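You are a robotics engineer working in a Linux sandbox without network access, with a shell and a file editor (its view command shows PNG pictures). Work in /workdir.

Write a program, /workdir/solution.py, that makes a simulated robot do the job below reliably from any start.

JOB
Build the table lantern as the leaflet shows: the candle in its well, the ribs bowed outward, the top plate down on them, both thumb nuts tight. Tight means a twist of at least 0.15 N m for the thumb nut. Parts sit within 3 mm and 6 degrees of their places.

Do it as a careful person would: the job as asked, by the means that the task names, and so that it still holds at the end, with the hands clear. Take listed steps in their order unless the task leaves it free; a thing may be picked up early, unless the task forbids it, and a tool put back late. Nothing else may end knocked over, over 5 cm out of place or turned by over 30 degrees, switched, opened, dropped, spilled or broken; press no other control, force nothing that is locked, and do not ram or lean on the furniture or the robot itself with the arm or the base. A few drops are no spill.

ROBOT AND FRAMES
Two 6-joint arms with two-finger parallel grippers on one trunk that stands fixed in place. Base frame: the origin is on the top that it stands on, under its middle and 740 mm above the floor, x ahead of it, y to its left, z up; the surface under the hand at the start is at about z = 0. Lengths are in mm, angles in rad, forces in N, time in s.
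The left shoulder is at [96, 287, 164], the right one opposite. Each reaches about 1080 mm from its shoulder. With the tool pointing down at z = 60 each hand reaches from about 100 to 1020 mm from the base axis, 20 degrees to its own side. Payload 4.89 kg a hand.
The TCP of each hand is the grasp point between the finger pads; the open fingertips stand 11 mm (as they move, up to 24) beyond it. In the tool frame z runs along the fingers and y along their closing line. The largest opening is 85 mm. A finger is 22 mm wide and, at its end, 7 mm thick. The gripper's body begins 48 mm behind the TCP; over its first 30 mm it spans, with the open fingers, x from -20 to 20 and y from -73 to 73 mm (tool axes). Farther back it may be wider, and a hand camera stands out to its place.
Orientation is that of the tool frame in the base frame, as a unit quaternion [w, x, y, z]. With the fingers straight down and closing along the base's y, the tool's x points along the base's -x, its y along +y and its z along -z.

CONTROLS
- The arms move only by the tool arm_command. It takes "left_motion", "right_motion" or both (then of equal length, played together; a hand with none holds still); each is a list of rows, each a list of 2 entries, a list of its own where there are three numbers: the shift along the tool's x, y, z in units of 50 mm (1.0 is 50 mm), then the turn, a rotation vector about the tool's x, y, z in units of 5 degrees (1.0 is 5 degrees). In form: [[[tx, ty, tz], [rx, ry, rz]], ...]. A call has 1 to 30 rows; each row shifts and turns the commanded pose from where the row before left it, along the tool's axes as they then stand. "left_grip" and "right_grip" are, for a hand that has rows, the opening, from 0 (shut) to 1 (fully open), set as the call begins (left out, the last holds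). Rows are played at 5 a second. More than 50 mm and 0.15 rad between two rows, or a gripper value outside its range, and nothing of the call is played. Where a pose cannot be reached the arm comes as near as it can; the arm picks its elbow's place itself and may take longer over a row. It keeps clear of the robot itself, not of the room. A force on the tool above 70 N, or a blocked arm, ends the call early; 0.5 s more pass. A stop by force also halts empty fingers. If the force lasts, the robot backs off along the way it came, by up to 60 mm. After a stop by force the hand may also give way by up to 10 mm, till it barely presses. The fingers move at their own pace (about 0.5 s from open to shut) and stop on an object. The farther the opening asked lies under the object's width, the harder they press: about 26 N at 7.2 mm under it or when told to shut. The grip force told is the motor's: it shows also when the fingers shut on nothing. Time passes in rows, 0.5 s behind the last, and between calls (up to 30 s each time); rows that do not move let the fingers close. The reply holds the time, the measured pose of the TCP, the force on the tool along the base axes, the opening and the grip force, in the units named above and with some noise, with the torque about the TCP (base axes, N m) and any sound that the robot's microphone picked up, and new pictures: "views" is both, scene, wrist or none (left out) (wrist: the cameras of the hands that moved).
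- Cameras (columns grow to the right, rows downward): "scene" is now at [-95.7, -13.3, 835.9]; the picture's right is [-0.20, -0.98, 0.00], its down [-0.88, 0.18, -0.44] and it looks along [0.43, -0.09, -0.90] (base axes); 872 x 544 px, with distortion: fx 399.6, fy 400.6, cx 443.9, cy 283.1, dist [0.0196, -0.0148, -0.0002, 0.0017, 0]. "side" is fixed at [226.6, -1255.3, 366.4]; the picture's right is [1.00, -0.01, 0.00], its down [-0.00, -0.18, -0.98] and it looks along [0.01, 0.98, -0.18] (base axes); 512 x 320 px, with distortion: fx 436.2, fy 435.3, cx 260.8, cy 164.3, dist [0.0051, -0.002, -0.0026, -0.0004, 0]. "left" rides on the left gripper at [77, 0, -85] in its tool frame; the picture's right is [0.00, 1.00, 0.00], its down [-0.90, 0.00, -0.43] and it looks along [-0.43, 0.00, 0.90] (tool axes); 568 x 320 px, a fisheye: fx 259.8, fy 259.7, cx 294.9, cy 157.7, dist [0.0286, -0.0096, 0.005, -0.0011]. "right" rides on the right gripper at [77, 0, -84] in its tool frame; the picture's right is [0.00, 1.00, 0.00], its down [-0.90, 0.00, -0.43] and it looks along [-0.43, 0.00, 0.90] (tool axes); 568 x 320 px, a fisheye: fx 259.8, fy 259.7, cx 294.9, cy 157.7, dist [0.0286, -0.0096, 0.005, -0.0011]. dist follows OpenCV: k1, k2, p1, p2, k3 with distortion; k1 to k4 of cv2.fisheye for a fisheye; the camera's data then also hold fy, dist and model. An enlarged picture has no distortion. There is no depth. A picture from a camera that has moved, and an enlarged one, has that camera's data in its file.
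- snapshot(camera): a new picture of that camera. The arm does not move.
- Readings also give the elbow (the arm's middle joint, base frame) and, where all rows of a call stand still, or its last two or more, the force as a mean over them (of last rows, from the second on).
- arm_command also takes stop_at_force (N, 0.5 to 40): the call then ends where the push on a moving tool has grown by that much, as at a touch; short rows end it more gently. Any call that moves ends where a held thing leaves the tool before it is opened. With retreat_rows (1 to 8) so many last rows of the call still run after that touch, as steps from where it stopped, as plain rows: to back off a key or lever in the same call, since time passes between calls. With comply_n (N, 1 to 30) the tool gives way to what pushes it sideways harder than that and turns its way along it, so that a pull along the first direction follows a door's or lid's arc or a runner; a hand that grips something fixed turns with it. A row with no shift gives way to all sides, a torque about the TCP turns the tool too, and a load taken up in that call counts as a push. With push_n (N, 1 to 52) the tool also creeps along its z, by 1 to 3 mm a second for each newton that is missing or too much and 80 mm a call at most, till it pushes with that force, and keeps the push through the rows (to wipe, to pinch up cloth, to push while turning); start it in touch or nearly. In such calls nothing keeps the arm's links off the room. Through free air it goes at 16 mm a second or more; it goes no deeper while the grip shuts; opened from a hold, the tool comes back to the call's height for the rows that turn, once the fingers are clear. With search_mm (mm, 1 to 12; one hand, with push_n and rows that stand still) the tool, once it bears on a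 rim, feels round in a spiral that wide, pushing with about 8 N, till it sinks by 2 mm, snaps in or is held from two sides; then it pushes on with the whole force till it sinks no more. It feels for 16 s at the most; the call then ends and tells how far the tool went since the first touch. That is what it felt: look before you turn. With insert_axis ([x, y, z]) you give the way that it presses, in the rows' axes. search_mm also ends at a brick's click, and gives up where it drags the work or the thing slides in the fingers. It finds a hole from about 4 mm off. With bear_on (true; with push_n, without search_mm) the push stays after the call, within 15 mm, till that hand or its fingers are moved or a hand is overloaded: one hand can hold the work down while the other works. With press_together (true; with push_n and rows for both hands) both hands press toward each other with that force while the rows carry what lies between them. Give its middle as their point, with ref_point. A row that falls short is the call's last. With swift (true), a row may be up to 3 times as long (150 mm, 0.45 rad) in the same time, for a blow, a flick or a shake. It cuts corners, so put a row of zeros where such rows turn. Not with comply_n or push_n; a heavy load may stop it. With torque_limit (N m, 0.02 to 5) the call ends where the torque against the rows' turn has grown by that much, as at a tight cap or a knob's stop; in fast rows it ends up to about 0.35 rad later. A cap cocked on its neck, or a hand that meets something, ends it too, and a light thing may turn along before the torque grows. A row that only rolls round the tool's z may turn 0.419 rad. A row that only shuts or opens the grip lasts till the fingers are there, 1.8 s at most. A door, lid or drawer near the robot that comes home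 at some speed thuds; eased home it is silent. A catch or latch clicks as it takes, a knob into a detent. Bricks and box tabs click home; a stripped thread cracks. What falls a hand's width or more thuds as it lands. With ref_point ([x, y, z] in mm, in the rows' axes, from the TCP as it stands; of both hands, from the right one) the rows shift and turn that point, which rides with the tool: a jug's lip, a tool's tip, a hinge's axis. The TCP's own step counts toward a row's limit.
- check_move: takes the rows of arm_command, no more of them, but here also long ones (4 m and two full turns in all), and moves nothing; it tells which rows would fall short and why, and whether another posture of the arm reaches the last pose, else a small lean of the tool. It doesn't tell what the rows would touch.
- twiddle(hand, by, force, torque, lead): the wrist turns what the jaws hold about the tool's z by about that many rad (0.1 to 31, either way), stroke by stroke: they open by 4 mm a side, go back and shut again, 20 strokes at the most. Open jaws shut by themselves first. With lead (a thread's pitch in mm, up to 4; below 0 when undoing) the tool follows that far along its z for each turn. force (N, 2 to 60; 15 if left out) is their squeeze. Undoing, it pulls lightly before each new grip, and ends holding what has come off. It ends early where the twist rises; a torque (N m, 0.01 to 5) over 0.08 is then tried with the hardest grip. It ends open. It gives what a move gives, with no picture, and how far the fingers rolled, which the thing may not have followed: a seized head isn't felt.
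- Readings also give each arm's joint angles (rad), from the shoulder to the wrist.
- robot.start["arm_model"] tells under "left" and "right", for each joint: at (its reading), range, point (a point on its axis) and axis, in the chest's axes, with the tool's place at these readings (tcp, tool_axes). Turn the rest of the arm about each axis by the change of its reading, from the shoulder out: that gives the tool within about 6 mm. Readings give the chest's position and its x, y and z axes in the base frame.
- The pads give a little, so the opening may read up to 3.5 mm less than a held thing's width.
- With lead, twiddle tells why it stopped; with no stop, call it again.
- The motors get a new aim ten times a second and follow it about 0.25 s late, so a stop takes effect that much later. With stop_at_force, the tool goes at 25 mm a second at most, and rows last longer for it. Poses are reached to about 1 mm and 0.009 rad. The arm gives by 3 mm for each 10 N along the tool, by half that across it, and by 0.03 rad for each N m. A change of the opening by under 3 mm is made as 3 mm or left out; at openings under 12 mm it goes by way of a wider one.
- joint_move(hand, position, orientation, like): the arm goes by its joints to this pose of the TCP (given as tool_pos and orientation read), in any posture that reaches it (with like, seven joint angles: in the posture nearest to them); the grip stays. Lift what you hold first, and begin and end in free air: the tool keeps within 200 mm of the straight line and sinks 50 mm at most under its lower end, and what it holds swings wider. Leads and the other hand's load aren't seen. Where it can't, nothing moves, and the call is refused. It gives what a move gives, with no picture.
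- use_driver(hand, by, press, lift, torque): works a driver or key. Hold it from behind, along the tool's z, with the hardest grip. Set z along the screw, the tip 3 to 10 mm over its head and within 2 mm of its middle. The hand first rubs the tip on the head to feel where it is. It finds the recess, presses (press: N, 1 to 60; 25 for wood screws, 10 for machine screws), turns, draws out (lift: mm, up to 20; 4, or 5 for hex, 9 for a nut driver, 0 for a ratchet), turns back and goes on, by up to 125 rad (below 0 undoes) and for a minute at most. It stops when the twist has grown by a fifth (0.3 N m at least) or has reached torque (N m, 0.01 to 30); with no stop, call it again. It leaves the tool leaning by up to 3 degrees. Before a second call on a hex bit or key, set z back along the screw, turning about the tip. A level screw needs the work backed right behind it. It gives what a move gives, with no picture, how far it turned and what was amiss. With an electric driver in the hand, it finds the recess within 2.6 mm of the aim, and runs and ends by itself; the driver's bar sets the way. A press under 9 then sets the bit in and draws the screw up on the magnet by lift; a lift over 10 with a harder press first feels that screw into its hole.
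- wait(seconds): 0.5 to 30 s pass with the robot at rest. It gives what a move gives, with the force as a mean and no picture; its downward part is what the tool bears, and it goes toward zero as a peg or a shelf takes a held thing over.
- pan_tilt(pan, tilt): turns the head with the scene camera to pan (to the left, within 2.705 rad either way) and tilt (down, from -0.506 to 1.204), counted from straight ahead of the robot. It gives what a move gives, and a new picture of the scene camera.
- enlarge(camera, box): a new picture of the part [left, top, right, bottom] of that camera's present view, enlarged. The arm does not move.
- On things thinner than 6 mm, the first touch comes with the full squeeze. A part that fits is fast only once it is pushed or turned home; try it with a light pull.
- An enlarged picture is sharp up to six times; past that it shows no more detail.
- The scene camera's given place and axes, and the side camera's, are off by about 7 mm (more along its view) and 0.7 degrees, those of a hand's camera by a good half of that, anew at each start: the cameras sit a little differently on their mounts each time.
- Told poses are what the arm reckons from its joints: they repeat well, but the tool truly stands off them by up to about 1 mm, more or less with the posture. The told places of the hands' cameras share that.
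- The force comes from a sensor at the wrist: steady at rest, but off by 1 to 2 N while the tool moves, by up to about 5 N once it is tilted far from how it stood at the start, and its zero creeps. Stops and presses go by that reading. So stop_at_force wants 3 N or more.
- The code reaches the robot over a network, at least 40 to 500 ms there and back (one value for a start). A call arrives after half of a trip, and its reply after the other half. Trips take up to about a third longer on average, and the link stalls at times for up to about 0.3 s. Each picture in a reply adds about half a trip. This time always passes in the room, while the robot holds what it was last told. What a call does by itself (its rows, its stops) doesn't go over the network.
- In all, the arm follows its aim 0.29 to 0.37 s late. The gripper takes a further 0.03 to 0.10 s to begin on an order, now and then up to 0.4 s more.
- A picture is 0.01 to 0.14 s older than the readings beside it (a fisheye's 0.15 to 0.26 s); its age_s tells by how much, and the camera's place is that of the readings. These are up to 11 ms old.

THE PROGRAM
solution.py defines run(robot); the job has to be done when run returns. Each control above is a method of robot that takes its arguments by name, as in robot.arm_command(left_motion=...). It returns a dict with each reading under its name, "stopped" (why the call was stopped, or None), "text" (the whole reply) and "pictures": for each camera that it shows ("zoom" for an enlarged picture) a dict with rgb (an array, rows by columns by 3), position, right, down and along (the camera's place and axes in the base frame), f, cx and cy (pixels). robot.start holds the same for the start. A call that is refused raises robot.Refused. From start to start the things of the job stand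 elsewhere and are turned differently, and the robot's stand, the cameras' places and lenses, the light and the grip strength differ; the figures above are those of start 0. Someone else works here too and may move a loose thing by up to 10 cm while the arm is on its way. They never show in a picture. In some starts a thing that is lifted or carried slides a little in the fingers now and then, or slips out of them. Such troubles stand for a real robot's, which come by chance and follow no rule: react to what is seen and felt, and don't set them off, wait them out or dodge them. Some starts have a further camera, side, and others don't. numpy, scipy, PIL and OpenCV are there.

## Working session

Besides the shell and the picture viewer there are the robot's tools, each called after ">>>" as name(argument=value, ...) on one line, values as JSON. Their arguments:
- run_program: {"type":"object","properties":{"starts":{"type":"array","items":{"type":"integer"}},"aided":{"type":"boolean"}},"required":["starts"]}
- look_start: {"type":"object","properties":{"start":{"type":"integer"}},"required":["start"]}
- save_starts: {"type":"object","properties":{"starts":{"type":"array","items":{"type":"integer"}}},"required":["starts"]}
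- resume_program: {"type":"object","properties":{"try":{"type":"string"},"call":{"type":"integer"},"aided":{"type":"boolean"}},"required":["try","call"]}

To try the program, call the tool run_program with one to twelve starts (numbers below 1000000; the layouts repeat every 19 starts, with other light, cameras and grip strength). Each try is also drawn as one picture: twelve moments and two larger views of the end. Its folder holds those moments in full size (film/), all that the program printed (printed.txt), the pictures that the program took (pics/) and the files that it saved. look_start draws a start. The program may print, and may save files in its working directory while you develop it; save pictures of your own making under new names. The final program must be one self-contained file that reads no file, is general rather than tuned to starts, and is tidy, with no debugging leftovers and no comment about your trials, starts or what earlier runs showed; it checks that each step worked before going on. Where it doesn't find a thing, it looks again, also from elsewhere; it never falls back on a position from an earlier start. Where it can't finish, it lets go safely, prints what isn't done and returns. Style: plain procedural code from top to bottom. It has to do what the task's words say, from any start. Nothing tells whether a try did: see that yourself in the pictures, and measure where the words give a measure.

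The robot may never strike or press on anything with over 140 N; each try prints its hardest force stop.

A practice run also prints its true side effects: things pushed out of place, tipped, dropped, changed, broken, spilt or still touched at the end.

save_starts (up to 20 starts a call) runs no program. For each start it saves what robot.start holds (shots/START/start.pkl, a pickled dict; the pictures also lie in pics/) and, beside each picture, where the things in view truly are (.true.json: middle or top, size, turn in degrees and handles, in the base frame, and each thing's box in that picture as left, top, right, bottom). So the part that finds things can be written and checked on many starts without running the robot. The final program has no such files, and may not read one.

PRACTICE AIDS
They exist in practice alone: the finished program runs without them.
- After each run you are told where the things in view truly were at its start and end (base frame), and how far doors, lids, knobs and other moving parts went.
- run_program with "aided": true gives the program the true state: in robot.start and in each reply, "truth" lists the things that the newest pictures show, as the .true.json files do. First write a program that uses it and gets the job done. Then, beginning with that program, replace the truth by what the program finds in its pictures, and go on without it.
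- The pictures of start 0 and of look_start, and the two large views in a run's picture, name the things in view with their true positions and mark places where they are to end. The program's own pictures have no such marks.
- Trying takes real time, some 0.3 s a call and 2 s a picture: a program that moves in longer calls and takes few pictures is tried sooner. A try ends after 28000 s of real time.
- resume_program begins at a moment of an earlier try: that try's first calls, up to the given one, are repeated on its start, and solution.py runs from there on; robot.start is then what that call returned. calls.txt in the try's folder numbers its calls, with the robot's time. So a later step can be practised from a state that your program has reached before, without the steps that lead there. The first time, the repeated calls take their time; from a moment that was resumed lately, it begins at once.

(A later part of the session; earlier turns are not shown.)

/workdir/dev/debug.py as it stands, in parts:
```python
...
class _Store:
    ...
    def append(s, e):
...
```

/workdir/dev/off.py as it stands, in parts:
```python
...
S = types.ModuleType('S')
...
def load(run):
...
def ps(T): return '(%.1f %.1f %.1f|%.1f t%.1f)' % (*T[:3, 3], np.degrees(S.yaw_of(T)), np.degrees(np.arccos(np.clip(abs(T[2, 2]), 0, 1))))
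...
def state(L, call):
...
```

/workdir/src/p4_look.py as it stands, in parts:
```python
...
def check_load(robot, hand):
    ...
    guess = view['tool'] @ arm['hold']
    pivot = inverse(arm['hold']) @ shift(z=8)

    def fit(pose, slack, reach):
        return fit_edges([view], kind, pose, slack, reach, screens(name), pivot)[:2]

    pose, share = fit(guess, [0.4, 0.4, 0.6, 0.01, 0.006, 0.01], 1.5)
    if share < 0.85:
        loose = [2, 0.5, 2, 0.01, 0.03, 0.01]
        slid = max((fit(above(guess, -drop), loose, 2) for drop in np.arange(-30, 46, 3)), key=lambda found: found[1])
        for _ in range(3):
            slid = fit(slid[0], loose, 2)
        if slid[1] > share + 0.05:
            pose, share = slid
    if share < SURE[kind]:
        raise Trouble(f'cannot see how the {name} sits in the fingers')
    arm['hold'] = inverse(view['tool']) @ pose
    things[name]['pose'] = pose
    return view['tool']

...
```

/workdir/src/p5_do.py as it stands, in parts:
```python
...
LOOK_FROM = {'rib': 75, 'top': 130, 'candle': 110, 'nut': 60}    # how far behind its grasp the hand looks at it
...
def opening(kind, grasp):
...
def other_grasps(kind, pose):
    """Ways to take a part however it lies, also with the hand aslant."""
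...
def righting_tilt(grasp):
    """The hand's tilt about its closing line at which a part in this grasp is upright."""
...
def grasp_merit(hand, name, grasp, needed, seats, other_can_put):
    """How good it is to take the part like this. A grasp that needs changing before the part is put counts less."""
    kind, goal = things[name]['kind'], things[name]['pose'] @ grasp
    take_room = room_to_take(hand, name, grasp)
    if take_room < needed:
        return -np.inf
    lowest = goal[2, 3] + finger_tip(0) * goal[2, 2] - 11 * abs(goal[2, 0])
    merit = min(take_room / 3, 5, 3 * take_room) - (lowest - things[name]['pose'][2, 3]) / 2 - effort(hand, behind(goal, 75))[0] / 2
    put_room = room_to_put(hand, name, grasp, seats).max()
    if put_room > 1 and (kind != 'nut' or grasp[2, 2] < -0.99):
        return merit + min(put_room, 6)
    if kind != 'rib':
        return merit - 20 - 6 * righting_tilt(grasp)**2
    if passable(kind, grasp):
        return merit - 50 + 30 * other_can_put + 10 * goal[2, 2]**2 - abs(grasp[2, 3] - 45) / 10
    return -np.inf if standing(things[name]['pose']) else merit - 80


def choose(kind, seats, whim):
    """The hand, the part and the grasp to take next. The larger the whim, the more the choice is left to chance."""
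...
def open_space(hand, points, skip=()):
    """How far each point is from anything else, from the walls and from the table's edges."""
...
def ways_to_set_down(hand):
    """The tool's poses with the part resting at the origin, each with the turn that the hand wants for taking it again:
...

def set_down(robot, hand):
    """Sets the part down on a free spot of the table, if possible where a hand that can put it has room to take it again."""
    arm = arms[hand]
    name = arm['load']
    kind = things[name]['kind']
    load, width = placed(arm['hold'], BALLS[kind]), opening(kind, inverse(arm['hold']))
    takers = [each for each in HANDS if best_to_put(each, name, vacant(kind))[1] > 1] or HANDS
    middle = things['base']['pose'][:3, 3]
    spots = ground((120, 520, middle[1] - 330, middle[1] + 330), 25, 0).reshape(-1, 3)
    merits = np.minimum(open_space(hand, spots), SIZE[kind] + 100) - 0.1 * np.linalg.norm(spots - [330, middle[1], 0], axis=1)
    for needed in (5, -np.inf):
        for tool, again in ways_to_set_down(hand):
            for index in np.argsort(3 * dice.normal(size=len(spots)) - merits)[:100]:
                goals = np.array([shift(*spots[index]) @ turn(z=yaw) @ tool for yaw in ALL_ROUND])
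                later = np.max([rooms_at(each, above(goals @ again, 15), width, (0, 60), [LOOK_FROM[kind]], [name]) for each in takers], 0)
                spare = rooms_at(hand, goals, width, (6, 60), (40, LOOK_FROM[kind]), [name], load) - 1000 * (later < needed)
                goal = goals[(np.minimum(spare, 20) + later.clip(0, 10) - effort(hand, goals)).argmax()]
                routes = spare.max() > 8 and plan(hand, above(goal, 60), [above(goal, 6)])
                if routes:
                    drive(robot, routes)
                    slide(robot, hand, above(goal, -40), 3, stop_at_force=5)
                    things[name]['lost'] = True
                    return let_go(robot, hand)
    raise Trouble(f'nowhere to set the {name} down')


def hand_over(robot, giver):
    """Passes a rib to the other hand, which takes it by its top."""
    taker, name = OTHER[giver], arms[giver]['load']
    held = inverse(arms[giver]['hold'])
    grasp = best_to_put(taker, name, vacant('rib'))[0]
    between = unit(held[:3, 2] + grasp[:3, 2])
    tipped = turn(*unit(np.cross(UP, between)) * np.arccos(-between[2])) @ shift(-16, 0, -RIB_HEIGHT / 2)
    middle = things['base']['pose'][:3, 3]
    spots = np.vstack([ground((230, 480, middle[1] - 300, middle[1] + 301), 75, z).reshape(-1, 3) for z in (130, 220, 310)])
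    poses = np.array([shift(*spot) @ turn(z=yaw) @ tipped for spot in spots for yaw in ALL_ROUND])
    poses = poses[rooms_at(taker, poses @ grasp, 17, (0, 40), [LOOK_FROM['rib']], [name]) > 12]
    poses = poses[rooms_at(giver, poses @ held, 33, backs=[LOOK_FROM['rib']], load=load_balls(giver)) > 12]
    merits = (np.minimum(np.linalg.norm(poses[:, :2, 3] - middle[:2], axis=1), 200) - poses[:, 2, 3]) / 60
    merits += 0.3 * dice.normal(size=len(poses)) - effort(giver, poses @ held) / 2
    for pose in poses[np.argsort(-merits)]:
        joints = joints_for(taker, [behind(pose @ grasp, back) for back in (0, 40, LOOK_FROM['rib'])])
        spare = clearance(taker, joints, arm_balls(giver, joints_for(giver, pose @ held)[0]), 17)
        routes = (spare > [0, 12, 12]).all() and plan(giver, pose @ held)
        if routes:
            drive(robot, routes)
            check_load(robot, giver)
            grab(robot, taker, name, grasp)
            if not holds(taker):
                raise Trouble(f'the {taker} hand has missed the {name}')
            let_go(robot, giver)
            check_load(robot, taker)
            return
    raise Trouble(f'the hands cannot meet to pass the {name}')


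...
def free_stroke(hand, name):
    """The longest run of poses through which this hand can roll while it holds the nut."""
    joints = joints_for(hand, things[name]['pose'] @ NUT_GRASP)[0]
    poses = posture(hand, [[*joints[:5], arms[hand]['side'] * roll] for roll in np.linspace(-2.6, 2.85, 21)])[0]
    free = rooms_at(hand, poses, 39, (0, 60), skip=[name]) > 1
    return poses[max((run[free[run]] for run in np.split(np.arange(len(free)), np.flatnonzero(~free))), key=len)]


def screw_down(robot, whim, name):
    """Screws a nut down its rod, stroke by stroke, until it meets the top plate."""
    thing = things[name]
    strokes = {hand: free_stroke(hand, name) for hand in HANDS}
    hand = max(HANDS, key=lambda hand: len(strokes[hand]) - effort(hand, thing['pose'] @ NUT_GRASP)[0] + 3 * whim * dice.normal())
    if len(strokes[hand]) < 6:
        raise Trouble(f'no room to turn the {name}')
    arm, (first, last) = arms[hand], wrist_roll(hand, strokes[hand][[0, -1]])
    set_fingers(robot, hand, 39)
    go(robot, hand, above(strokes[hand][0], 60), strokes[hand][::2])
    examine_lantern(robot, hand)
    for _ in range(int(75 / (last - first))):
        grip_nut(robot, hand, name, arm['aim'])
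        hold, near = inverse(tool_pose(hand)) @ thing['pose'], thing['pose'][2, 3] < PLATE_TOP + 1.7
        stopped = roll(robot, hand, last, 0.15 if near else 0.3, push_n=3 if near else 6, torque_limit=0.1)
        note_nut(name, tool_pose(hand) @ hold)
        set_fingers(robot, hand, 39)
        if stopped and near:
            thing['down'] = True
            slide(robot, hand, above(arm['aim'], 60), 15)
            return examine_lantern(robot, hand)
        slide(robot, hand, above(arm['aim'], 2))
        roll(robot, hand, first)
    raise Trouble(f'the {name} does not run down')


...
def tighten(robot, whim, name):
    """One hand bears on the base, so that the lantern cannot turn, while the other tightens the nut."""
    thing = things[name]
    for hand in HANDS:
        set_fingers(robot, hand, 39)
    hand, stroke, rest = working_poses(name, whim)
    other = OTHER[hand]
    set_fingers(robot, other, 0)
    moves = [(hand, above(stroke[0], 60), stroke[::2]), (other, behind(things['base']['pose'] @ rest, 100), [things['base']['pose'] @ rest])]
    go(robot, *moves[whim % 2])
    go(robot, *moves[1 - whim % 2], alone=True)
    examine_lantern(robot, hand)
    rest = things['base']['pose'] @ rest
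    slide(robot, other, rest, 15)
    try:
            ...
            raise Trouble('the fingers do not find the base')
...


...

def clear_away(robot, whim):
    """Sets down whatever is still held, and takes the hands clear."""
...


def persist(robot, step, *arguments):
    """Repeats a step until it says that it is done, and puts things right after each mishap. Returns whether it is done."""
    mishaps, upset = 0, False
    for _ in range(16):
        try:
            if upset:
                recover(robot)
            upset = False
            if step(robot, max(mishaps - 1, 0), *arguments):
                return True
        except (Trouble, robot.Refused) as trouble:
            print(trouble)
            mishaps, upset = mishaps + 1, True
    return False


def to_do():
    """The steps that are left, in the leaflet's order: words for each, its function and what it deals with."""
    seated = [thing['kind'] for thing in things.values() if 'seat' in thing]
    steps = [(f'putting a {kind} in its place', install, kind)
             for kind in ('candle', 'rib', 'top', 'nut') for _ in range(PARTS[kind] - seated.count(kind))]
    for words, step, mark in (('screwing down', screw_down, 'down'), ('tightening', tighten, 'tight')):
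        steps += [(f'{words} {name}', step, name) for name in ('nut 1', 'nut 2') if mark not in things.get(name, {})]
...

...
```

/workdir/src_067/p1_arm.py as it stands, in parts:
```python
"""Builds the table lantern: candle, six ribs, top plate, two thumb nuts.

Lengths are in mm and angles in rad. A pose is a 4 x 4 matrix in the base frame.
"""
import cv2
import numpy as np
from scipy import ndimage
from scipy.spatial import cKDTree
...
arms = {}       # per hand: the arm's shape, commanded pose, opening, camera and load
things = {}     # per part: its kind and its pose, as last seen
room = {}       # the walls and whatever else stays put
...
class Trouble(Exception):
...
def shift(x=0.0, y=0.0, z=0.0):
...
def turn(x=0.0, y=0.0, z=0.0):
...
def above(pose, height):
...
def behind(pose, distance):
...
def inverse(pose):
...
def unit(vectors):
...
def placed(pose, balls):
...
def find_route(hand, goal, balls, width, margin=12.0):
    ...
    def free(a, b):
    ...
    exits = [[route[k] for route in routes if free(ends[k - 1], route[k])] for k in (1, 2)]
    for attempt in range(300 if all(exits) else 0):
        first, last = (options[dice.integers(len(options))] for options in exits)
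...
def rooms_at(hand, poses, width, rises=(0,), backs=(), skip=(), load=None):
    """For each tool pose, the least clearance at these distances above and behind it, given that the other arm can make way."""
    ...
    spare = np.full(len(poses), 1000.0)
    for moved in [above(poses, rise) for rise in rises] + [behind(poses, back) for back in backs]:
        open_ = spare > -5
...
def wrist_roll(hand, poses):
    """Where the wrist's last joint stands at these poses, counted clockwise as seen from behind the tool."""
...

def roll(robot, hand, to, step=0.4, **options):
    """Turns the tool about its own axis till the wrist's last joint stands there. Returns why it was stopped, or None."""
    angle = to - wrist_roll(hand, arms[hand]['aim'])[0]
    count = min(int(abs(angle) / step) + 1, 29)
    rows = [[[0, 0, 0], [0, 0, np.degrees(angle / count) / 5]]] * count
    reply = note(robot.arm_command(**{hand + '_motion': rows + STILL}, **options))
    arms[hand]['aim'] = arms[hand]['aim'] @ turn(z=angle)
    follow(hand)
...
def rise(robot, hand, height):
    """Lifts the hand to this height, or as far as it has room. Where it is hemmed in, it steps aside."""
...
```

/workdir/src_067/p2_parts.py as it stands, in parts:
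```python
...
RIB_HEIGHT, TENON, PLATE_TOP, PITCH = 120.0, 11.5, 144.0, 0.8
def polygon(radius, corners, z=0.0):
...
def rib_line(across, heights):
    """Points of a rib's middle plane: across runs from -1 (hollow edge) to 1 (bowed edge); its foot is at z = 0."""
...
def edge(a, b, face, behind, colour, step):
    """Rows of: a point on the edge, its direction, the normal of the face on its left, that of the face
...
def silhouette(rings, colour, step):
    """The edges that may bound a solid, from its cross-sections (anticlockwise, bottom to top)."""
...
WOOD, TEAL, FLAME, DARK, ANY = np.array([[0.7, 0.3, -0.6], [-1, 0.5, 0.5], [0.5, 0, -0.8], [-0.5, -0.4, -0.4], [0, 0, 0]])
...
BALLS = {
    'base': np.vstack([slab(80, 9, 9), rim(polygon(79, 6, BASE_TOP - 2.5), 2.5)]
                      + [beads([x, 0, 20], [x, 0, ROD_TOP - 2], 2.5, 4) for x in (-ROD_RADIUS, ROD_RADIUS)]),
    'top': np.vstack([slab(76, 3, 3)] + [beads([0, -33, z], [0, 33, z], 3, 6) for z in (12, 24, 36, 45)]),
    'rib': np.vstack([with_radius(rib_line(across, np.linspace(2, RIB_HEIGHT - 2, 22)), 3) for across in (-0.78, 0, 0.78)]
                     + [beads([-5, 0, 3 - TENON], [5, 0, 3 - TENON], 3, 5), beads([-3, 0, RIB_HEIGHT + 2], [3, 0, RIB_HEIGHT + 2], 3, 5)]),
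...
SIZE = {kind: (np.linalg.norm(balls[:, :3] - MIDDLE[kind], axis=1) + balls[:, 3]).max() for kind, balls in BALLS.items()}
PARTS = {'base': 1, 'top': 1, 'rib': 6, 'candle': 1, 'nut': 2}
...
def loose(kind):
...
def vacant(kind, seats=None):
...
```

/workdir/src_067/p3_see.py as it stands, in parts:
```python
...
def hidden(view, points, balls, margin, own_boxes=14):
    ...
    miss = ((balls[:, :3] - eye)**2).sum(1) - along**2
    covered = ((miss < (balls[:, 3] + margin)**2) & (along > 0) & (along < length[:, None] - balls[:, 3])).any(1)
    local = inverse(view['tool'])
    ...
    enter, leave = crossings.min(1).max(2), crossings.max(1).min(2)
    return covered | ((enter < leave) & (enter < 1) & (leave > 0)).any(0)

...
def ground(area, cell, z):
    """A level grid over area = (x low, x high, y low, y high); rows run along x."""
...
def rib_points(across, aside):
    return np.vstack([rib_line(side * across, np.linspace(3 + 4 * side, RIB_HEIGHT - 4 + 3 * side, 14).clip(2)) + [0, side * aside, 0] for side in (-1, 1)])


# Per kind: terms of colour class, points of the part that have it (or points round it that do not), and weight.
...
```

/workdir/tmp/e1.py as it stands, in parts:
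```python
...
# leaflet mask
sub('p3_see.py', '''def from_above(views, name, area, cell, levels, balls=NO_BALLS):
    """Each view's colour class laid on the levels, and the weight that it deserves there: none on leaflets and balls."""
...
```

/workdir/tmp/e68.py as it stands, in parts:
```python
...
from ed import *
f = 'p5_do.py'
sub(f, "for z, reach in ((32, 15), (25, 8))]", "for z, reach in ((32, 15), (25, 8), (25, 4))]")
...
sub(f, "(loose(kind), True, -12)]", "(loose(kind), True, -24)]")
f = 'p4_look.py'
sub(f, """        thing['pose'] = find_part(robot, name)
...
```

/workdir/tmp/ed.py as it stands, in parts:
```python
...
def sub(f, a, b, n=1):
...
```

```bash
cd /workdir/dev; cat > t45.py <<'EOF'
from off import *
for run, name in (('067_start193', 'nut 2'), ('046_start161', 'nut'), ('046_start156', 'candle')):
    L = load(run); kind = name.split()[0]
    print(run, [(n, ps(S.things[n]['pose'])) for n in S.loose(kind)], ps(S.things['base']['pose']))
    for name in S.loose(kind):
        t = S.things[name]; b = S.placed(t['pose'], S.BALLS[kind]); S.room['walls'] = np.maximum(S.room['walls'], (b[:, :2] + b[:, 3:]).max(0))
        res = []
        for g in S.other_grasps(kind, t['pose']):
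            goal = t['pose'] @ g
            for h in S.HANDS:
                poses = [goal, S.behind(goal, 20), S.behind(goal, 45), S.behind(goal, S.LOOK_FROM[kind])]
                res.append((S.rooms_at(h, poses, S.opening(kind, g), skip=[name]), h, goal[:3, 2], goal[:3, 1], S.plan))
        for r in sorted(res, key=lambda r: -r[0].min())[:3]: print('  ', *r[:4])
L = load('067_start196'); state(L, 123); name = 'candle'
h, n, g = S.choose('candle', S.vacant('candle'), 0); a = S.arms[h]
a.update(load=n, hold=S.inverse(g), width=38, aim=S.behind(S.things[n]['pose'] @ g, 60)); print(h, ps(g), S.righting_tilt(g))
load_, width = S.placed(a['hold'], S.BALLS['candle']), 54
middle = S.things['base']['pose'][:3, 3]; spots = S.ground((120, 520, middle[1] - 330, middle[1] + 330), 25, 0).reshape(-1, 3)
merits = np.minimum(S.open_space(h, spots), S.SIZE['candle'] + 100) - 0.1 * np.linalg.norm(spots - [330, middle[1], 0], axis=1)
t0 = time.time()
for tool, again in S.ways_to_set_down(h):
    ok = []
    for rank, index in enumerate(np.argsort(-merits)):
        goals = np.array([S.shift(*spots[index]) @ S.turn(z=yaw) @ tool for yaw in S.ALL_ROUND])
        spare = S.rooms_at(h, goals, width, (6, 60), (40, 110), [name], load_)
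        if spare.max() > 8: ok.append((rank, *spots[index][:2].astype(int).tolist(), int(spare.max())))
    print(ps(tool), len(ok), 'of', len(spots), ok[:8], time.time() - t0)
EOF
python3 t45.py
```

```text
067_start193 [('nut 2', '(295.1 638.5 12.8|31.8 t89.6)')] (356.4 97.0 -0.2|14.2 t0.0)
   [-26.97 -11.55  -5.64  -8.8 ] left [-0.14  0.77 -0.62] [0.74 0.5  0.45]
   [-26.97 -11.55  -5.64  -2.75] left [-0.14  0.77 -0.62] [-0.74 -0.5  -0.45]
   [-32.08 -20.57  -6.17   2.47] left [-0.43  0.58 -0.7 ] [ 0.83  0.55 -0.06]
046_start161 [('nut 1', '(146.2 2.8 8.8|162.0 t68.7)')] (218.1 33.6 0.0|47.5 t0.0)
   [-9.54 -2.61  6.15  7.26] left [ 0.56 -0.5  -0.66] [-0.39 -0.86  0.32]
   [-15.59 -13.76 -14.91  -7.36] right [ 0.09  0.13 -0.99] [-0.58 -0.8  -0.16]
   [-15.59 -13.76 -14.91  -7.36] right [ 0.09  0.13 -0.99] [0.58 0.8  0.16]
046_start156 [] (161.4 112.5 -0.1|5.2 t0.0)
right (10.4 0.0 35.8|-0.0 t67.3) -1.175249152094012
(-11.4 -0.0 35.8|180.0 t67.3) 0 of 432 [] 10.557785034179688
(8.3 -0.0 29.4|180.0 t22.7) 104 of 432 [(0, 120, 190, 48), (1, 120, 165, 48), (2, 120, 140, 47), (3, 120, 215, 48), (4, 120, 115, 47), (5, 145, 190, 47), (6, 145, 90, 47), (7, 145, 115, 47)] 33.70149254798889
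(3.3 -0.0 39.1|180.0 t0.0) 121 of 432 [(0, 120, 190, 45), (1, 120, 165, 34), (2, 120, 140, 26), (3, 120, 215, 47), (4, 120, 115, 23), (5, 145, 190, 48), (6, 145, 90, 43), (7, 145, 115, 42)] 60.389427185058594
```

```bash
cd /workdir; python3 - <<'EOF'
import sys; sys.path.insert(0, 'tmp')
from ed import *
sub('p5_do.py', "merit - 20 - 6 * righting_tilt(grasp)**2", "merit - 20 - 15 * righting_tilt(grasp)**2")
sub('p5_do.py', """    mishaps, upset = 0, False
    for _ in range(16):
""", """    upset = False
    for attempt in range(16):
""")
sub('p5_do.py', "max(mishaps - 1, 0)", "max(attempt - 1, 0)")
sub('p5_do.py', "            mishaps, upset = mishaps + 1, True\n", "            upset = True\n")
EOF
cd dev; cat > t46.py <<'EOF'
from off import *
L = load('067_start196')
for c in (96, 123, 151):
    state(L, c); h, n, g = S.choose('candle', S.vacant('candle'), 0); print(c, h, ps(g), S.righting_tilt(g))
L = pickle.load(open('/workdir/runs/066_start179/log.pkl', 'rb'))
k = max(L['truth']); print(str([t for t in L['truth'][k] if 'nut' in str(t)])[:900])
EOF
python3 t46.py
```

```text
96 right (10.4 -0.0 35.9|0.0 t66.9) -1.1682328975891498
123 right (15.9 0.0 33.7|-0.0 t44.4) -0.7752491520940119
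151 right (15.8 -0.0 33.9|0.0 t43.7) -0.7621594211865105
[{'name': 'thumb nut', 'centre': [264.0, 1.0, 151.0], 'size': [26.0, 26.0, 15.0], 'yaw': 131.0, 'tilt': 0, 'foot_top_z': [144.0, 159.0]}, {'name': 'thumb nut', 'centre': [354.0, -59.0, 151.0], 'size': [26.0, 26.0, 15.0], 'yaw': 156.0, 'tilt': 0, 'foot_top_z': [144.0, 159.0]}]
```

View /workdir/runs/066_start179/film.png

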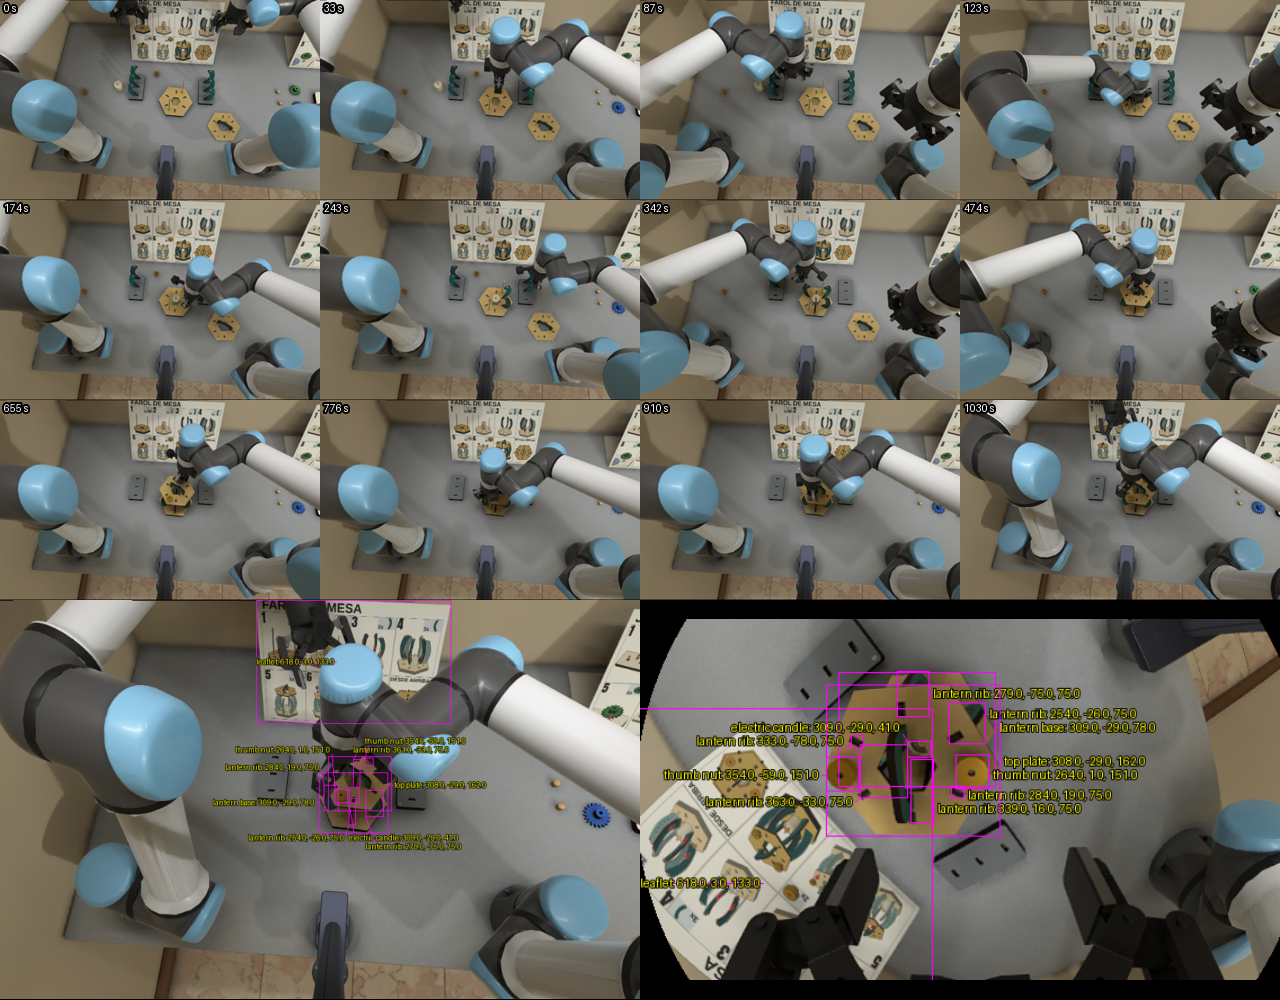

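```bash
cd /workdir; python3 - <<'EOF'
import sys; sys.path.insert(0, 'tmp')
from ed import *
f = 'p5_do.py'
sub(f, """            set_down(robot, hand)
            return False
    return True
""", """            set_down(robot, hand)
            return False
        rise(robot, hand, 380)
    return True
""")
sub(f, """    seated = [thing['kind'] for thing in things.values() if 'seat' in thing]
    steps = [(f'putting a {kind} in its place', install, kind)
             for kind in ('candle', 'rib', 'top', 'nut') for _ in range(PARTS[kind] - seated.count(kind))]
""", """    steps = []
    for kind in ('candle', 'rib', 'top', 'nut'):
        seated = sum(thing['kind'] == kind and 'seat' in thing for thing in things.values())
        steps += [(f'putting in {kind} {index + 1} of {PARTS[kind]}', install, kind) for index in range(seated, PARTS[kind])]
""")
sub(f, "except (Trouble, robot.Refused) as trouble:", "except (Trouble, robot.Refused, ValueError) as trouble:")
EOF
cat src/p2_parts.py; cat src/p*.py | awk 'length > 140 {print NR": "length}' | tr '\n' ' '; python3 - <<'EOF'
import ast, re, glob
src = ''.join(open(f).read() for f in sorted(glob.glob('/workdir/src/p*.py')))
t = ast.parse(src)
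names = [n.name for n in t.body if isinstance(n, ast.FunctionDef)] + [x.id for n in t.body if isinstance(n, ast.Assign) for tg in n.targets for x in ast.walk(tg) if isinstance(x, ast.Name)]
print('unused:', [n for n in names if len(re.findall(r'\b%s\b' % n, src)) < 2], 'dups:', {n for n in names if names.count(n) > 1})
for fn in [n for n in t.body if isinstance(n, ast.FunctionDef)]:
    st = {x.id for x in ast.walk(fn) if isinstance(x, ast.Name) and isinstance(x.ctx, ast.Store)} | {a.arg for a in fn.args.args}
    ld = {x.id for x in ast.walk(fn) if isinstance(x, ast.Name) and isinstance(x.ctx, ast.Load)}
    if st - ld - {'_'}: print(fn.name, 'unused', st - ld - {'_'})
    if st & set(names): print(fn.name, 'shadows', st & set(names))
EOF
```

```text
# ---------------------------------------------------------------- the parts, each in its own frame

ROD_RADIUS, ROD_TOP, SLOT_RADIUS, BASE_TOP, WELL_FLOOR = 54.0, 156.0, 48.0, 18.0, 6.0
RIB_HEIGHT, TENON, PLATE_TOP, PITCH = 120.0, 11.5, 144.0, 0.8


def polygon(radius, corners, z=0.0):
    angles = np.arange(corners) * 2 * np.pi / corners
    return np.c_[radius * np.cos(angles), radius * np.sin(angles), np.full(corners, z)]


def rib_line(across, heights):
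    """Points of a rib's middle plane: across runs from -1 (hollow edge) to 1 (bowed edge); its foot is at z = 0."""
    bow = np.sin(np.pi * heights / RIB_HEIGHT)
    return np.c_[16 * bow + across * (14 - 3.5 * bow), 0 * heights, heights]


def rim(corners, size, step=7):
    """Balls of this size round a polygon."""
    return np.vstack([beads(a, b, size, step)[1:] for a, b in zip(corners, np.roll(corners, 1, 0))])


def slab(radius, z, size, step=14, hole=0):
    """A hexagonal plate as balls of this size."""
    return np.vstack([rim(polygon(r, 6, z), size, step) for r in np.arange(radius - size * 0.8, hole, -step)])


def with_radius(points, radius):
    return np.c_[points, np.full(len(points), radius)]


def edge(a, b, face, behind, colour, step):
    """Rows of: a point on the edge, its direction, the normal of the face on its left, that of the face
    which has to be turned away for the edge to show, and the mix of colours in which the left side is brighter."""
    count = int(np.ceil(np.linalg.norm(b - a) / step))
    return [np.r_[a + (b - a) * (k + 0.5) / count, unit(b - a), face, behind, colour] for k in range(count)]


def outline(corners, face, colour, step):
    """The edges of a flat face, from its corners (anticlockwise; clockwise for a hole)."""
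    return [row for a, b in zip(corners, np.roll(corners, -1, 0)) for row in edge(a, b, face, np.zeros(3), colour, step)]


def silhouette(rings, colour, step):
    """The edges that may bound a solid, from its cross-sections (anticlockwise, bottom to top)."""
    rings = np.array([0 * rings[0] + rings[0].mean(0), *rings, 0 * rings[-1] + rings[-1].mean(0)])
    quads = np.stack([rings[:-1], np.roll(rings[:-1], -1, 1), np.roll(rings[1:], -1, 1), rings[1:]])
    faces = unit(np.cross(quads[2] - quads[0], quads[3] - quads[1]))
    beside = [np.roll(faces, 1, 0), np.roll(faces, -1, 1), np.roll(faces, -1, 0), np.roll(faces, 1, 1)]
    return [row for side, k, j in np.ndindex(quads.shape[:3]) if faces[k, j] @ beside[side][k, j] < 0.9999
            for row in edge(quads[side, k, j], quads[(side + 1) % 4, k, j], faces[k, j], beside[side][k, j], colour, step)]


def rectangle(length, width, z):
    return np.array([[-1, -1, 0], [1, -1, 0], [1, 1, 0], [-1, 1, 0]]) * [length / 2, width / 2, 0] + [0, 0, z]


def slot(index):
    """The pose, in the base's frame, of the rib that stands in this slot."""
    return turn(z=np.pi / 6 + index * np.pi / 3) @ shift(SLOT_RADIUS, 0, BASE_TOP)


def plate_edges(radius, z, hole, slot_length, slot_width):
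    rows = outline(polygon(radius, 6, z), UP, WOOD, 4) + outline(polygon(hole, 6, z)[::-1], UP, WOOD, 5)
    for index in range(6):
        rows += outline(apply(slot(index), rectangle(slot_length, slot_width, z - BASE_TOP))[::-1], UP, WOOD, 4)
    return rows


def rib_edges():
    heights = np.linspace(0, RIB_HEIGHT, 25)
    hollow, bowed, half = rib_line(-1, heights), rib_line(1, heights), np.array([0, 3, 0])
    rows = silhouette(np.stack([hollow - half, bowed - half, bowed + half, hollow + half], 1), DARK, 3)
    rows += 4 * [row for row in rows if abs(row[4]) > 0.9 and abs(row[2] - RIB_HEIGHT / 2) > 59]   # its ends count more
    for side in (-1, 1):
        corners = np.vstack([bowed, hollow[::-1]]) + side * half
        rows += outline(corners[::-side], [0, side, 0], TEAL, 5)
        for centre in rib_line(0, RIB_HEIGHT * np.linspace(0.26, 0.74, 5)):
            rows += outline(polygon(2.5, 8)[::side, [0, 2, 1]] + centre + side * half, [0, side, 0], TEAL, 5)
        bevel = np.array([[-5.5, 3, 122.5], [-3.75, 1.55, 125.5], [3.75, 1.55, 125.5], [5.5, 3, 122.5]]) * [side, side, 1]
        for a, b, step in zip(bevel, bevel[1:], (0.35, 1.5, 0.35)):
            rows += edge(a, b, [0, 0.9 * side, 0.44], np.zeros(3), -DARK, step)
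    return rows


WOOD, TEAL, FLAME, DARK, ANY = np.array([[0.7, 0.3, -0.6], [-1, 0.5, 0.5], [0.5, 0, -0.8], [-0.5, -0.4, -0.4], [0, 0, 0]])
EDGES = {
    'base': np.array(plate_edges(82, BASE_TOP, 23.2, 16.4, 6.3)),
    'top': np.array(plate_edges(76, 6, 26.06, 11.9, 6.8)
                    + [row for x in (-ROD_RADIUS, ROD_RADIUS) for row in outline(polygon(3, 12, 6)[::-1] + [x, 0, 0], UP, WOOD, 3)]),
    'rods': np.array([row for x in (-ROD_RADIUS, ROD_RADIUS)
                      for row in silhouette([polygon(2.5, 12, z) + [x, 0, 0] for z in (30, ROD_TOP - 3)], ANY, 5)]),
    'rib': np.array(rib_edges()),
    'candle': np.array(silhouette([polygon(radius, 48, z) for radius, z in ((19, 0), (19, 47.8), (17.8, 49.3))], ANY, 3)
                       + outline(polygon(15, 36, 49.3)[::-1], UP, ANY, 3)
                       + silhouette([polygon(radius, 24, z) for radius, z in ((1.6, 45.8), (4.65, 53.3), (3.4, 60.6), (0.75, 68.5))], FLAME, 1.5)),
    'nut': np.array(silhouette([polygon(13, 12, 6), polygon(13, 12, 15)], ANY, 1.5)
                    + outline(polygon(2.8, 24, 15)[::-1], UP, -DARK, 1) + outline(polygon(2.8, 24, 0), -UP, -DARK, 1)
                    + outline(polygon(7, 24, 0)[::-1], -UP, ANY, 2)),
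    'foot': np.array(silhouette([rectangle(16, 6, 2 - TENON), rectangle(16, 6, -2)], ANY, 1)),
}
BALLS = {
    'base': np.vstack([slab(80, 9, 9), rim(polygon(79, 6, BASE_TOP - 2.5), 2.5)]
                      + [beads([x, 0, 20], [x, 0, ROD_TOP - 2], 2.5, 4) for x in (-ROD_RADIUS, ROD_RADIUS)]),
    'top': np.vstack([slab(76, 3, 3)] + [beads([0, -33, z], [0, 33, z], 3, 6) for z in (12, 24, 36, 45)]),
    'rib': np.vstack([with_radius(rib_line(across, np.linspace(2, RIB_HEIGHT - 2, 22)), 3) for across in (-0.78, 0, 0.78)]
                     + [beads([-5, 0, 3 - TENON], [5, 0, 3 - TENON], 3, 5), beads([-3, 0, RIB_HEIGHT + 2], [3, 0, RIB_HEIGHT + 2], 3, 5)]),
    'candle': np.vstack([with_radius(polygon(13, 10, z), 6) for z in (6, 18, 31, 43)] + [beads([0, 0, 53], [0, 0, 64], 3.5, 5)]),
    'nut': np.vstack([with_radius(polygon(8, 10, 10), 5), [[0, 0, 6, 6]]]),
    'rack': np.vstack([beads([-26, y, -9], [26, y, -9], 9, 13) for y in (-11, 0, 11)] + [rim(rectangle(65, 35, -2.5), 2.5)]),
}
SCREENS = dict(BALLS, top=np.vstack([BALLS['top'], slab(76, 3, 4.5, 7, 26)]))
MIDDLE = {kind: (balls[:, :3].min(0) + balls[:, :3].max(0)) / 2 for kind, balls in BALLS.items()}
SIZE = {kind: (np.linalg.norm(balls[:, :3] - MIDDLE[kind], axis=1) + balls[:, 3]).max() for kind, balls in BALLS.items()}
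PARTS = {'base': 1, 'top': 1, 'rib': 6, 'candle': 1, 'nut': 2}
ALL_ROUND = np.radians(np.arange(0, 360, 30))
SEATS = {   # in the base's frame
    'candle': [shift(z=WELL_FLOOR) @ turn(z=yaw) for yaw in np.radians(np.arange(0, 360, 15))],
    'rib': [slot(index) for index in range(6)],
    'top': [shift(z=BASE_TOP + RIB_HEIGHT) @ turn(z=yaw) for yaw in (0, np.pi)],
    'nut': [shift(x, 0, PLATE_TOP) @ turn(z=yaw) for x in (-ROD_RADIUS, ROD_RADIUS) for yaw in ALL_ROUND],
}


def grip_width(kind, grasp):
    """How wide a part is between the fingers; a rib may also be held by its edges."""
    return 22 if kind == 'rib' and abs(grasp[0, 1]) > 0.7 else {'rib': 6, 'top': 6, 'candle': 38, 'nut': 25}[kind]


def standing(pose):
    return pose[2, 2] > np.cos(0.12)


def level(pose):
    return shift(*pose[:3, 3]) @ turn(z=yaw_of(pose))


def nearest_turn(pose, kind, like):
    """The same placing of a symmetrical part, with its frame turned as near as can be to that of another pose."""
    step = 2 * np.pi / {'rib': 1, 'top': 2, 'base': 2, 'nut': 12, 'candle': 360}[kind]
    return pose @ turn(z=step * np.round(yaw_of(inverse(pose) @ like) / step))


def loose(kind):
    return [name for name, thing in things.items() if thing['kind'] == kind and 'seat' not in thing]


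def vacant(kind, seats=None):
    taken = [thing['seat'] for thing in things.values() if thing['kind'] == kind and 'seat' in thing]
    return [seat for seat in seats or SEATS[kind] if all(apart(seat, other)[0] > 20 for other in taken)]


553: 147 955: 156 1814: 141 unused: [] dups: set()
joints_for shadows {'roll'}
posture shadows {'roll'}
find_route unused {'attempt'}
rooms_at shadows {'rise'}
edge shadows {'behind'}
hidden shadows {'covered'}
first_looks shadows {'roll'}
calibrate shadows {'roll'}
check_load shadows {'loose'}
hand_over shadows {'spot'}
free_stroke shadows {'roll', 'run'}
clear_away unused {'whim'}
```

```bash
cd /workdir; python3 - <<'EOF'
import sys; sys.path.insert(0, 'tmp')
from ed import *
sub('p1_arm.py', "def roll(robot, hand, to,", "def roll_to(robot, hand, angle,")
sub('p1_arm.py', """    angle = to - wrist_roll(hand, arms[hand]['aim'])[0]
    count = min(int(abs(angle) / step) + 1, 29)
    rows = [[[0, 0, 0], [0, 0, np.degrees(angle / count) / 5]]] * count
""", """    change = angle - wrist_roll(hand, arms[hand]['aim'])[0]
    count = min(int(abs(change) / step) + 1, 29)
    rows = [[[0, 0, 0], [0, 0, np.degrees(change / count) / 5]]] * count
""")
sub('p1_arm.py', "arms[hand]['aim'] @ turn(z=angle)", "arms[hand]['aim'] @ turn(z=change)")
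sub('p1_arm.py', "till the wrist's last joint stands there.", "till the wrist's last joint is at this angle.")
sub('p5_do.py', "stopped = roll(robot,", "stopped = roll_to(robot,")
sub('p5_do.py', "        roll(robot, hand, first)", "        roll_to(robot, hand, first)")
sub('p1_arm.py', "[above(poses, rise) for rise in rises]", "[above(poses, height) for height in rises]")
sub('p1_arm.py', "for attempt in range(300 if all(exits) else 0):", "for _ in range(300 if all(exits) else 0):")
sub('p2_parts.py', "def edge(a, b, face, behind, colour, step):", "def edge(a, b, face, far_face, colour, step):")
sub('p2_parts.py', "unit(b - a), face, behind, colour]", "unit(b - a), face, far_face, colour]")
sub('p2_parts.py', """                       + silhouette([polygon(radius, 24, z) for radius, z in ((1.6, 45.8), (4.65, 53.3), (3.4, 60.6), (0.75, 68.5))], FLAME, 1.5)),
""", """                       + silhouette([polygon(radius, 24, z) for radius, z in ((1.6, 45.8), (4.65, 53.3), (3.4, 60.6), (0.75, 68.5))],
                                    FLAME, 1.5)),
""")
sub('p2_parts.py', "EDGES = {\n", "EDGES = {   # what the cameras measure\n")
sub('p2_parts.py', "BALLS = {\n", "BALLS = {   # what the arms keep clear of\n")
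sub('p3_see.py', "    covered = ((miss", "    masked = ((miss")
sub('p3_see.py', "return covered | (", "return masked | (")
sub('p3_see.py', """    return np.vstack([rib_line(side * across, np.linspace(3 + 4 * side, RIB_HEIGHT - 4 + 3 * side, 14).clip(2)) + [0, side * aside, 0] for side in (-1, 1)])
""", """    return np.vstack([rib_line(side * across, np.linspace(3 + 4 * side, RIB_HEIGHT - 4 + 3 * side, 14).clip(2)) + [0, side * aside, 0]
                      for side in (-1, 1)])
""")
sub('p4_look.py', "        loose = [2, 0.5, 2,", "        ample = [2, 0.5, 2,")
sub('p4_look.py', "-drop), loose, 2)", "-drop), ample, 2)")
sub('p4_look.py', "fit(slid[0], loose, 2)", "fit(slid[0], ample, 2)")
sub('p5_do.py', "[shift(*spot) @ turn(z=yaw) @ tipped for spot in spots", "[shift(*point) @ turn(z=yaw) @ tipped for point in spots")
sub('p5_do.py', "max((run[free[run]] for run in np.split(", "max((piece[free[piece]] for piece in np.split(")
sub('p5_do.py', """    moves = [(hand, above(stroke[0], 60), stroke[::2]), (other, behind(things['base']['pose'] @ rest, 100), [things['base']['pose'] @ rest])]
""", """    planned = things['base']['pose'] @ rest
    moves = [(hand, above(stroke[0], 60), stroke[::2]), (other, behind(planned, 100), [planned])]
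""")
sub('p5_do.py', '''and puts things right after each mishap. Returns whether it is done."""''', '''and puts things right after each mishap. Returns whether it is done.
    Each step takes a whim, which grows with the attempts and makes it vary its choices."""''')
sub('p5_do.py', "def clear_away(robot, whim):", "def clear_away(robot, _):")
sub('p1_arm.py', '''"""Builds the table lantern: candle, six ribs, top plate, two thumb nuts.

''', '''"""Builds the table lantern: candle, six ribs, top plate, two thumb nuts.

The hand cameras find the parts by their colours and measure them by their edges. Each part is taken, lined up over
its seat, lowered until it touches, and looked at again. The nuts are run down their rods and then tightened while
the other hand holds the base. A part that has been moved or dropped is looked for and taken anew.

''')
EOF
cat src/p*.py > solution.py; python3 -m py_compile solution.py && wc -l solution.py; grep -n "roll(robot\|open(\|print(\|truth" solution.py; cp -r src src_068; tail -62 solution.py
```

```text
1925 solution.py
1895:            print(trouble)
1925:    print('Not done: ' + ', '.join(step[0] for step in to_do()) if to_do() else 'The lantern is built.')
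    for name in [name for name in things if things[name].get('lost') and name not in held]:
        find_again(robot, name)
        if 'seat' not in things[name]:
            take_note_of_seat(name)


def clear_away(robot, _):
    """Sets down whatever is still held, and takes the hands clear."""
    for thing in things.values():
        thing['lost'] = False
    free_hands(robot)
    for hand in HANDS:
        if arms[hand]['load']:
            set_down(robot, hand)
            return False
        rise(robot, hand, 380)
    return True


def persist(robot, step, *arguments):
    """Repeats a step until it says that it is done, and puts things right after each mishap. Returns whether it is done.
    Each step takes a whim, which grows with the attempts and makes it vary its choices."""
    upset = False
    for attempt in range(16):
        try:
            if upset:
                recover(robot)
            upset = False
            if step(robot, max(attempt - 1, 0), *arguments):
                return True
        except (Trouble, robot.Refused, ValueError) as trouble:
            print(trouble)
            upset = True
    return False


def to_do():
    """The steps that are left, in the leaflet's order: words for each, its function and what it deals with."""
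    steps = []
    for kind in ('candle', 'rib', 'top', 'nut'):
        seated = sum(thing['kind'] == kind and 'seat' in thing for thing in things.values())
        steps += [(f'putting in {kind} {index + 1} of {PARTS[kind]}', install, kind) for index in range(seated, PARTS[kind])]
    for words, step, mark in (('screwing down', screw_down, 'down'), ('tightening', tighten, 'tight')):
        steps += [(f'{words} {name}', step, name) for name in ('nut 1', 'nut 2') if mark not in things.get(name, {})]
    return steps


def make_headway(robot, whim, left):
    """Does the next step, unless fewer than so many are left. Returns whether that is so by then."""
    if len(to_do()) >= left:
        _, step, subject = to_do()[0]
        step(robot, whim, subject)
    return len(to_do()) < left


def run(robot):
    get_ready(robot)
    going = persist(robot, survey)
    while going and to_do():
        going = persist(robot, make_headway, len(to_do()))
    persist(robot, clear_away)
    print('Not done: ' + ', '.join(step[0] for step in to_do()) if to_do() else 'The lantern is built.')
```

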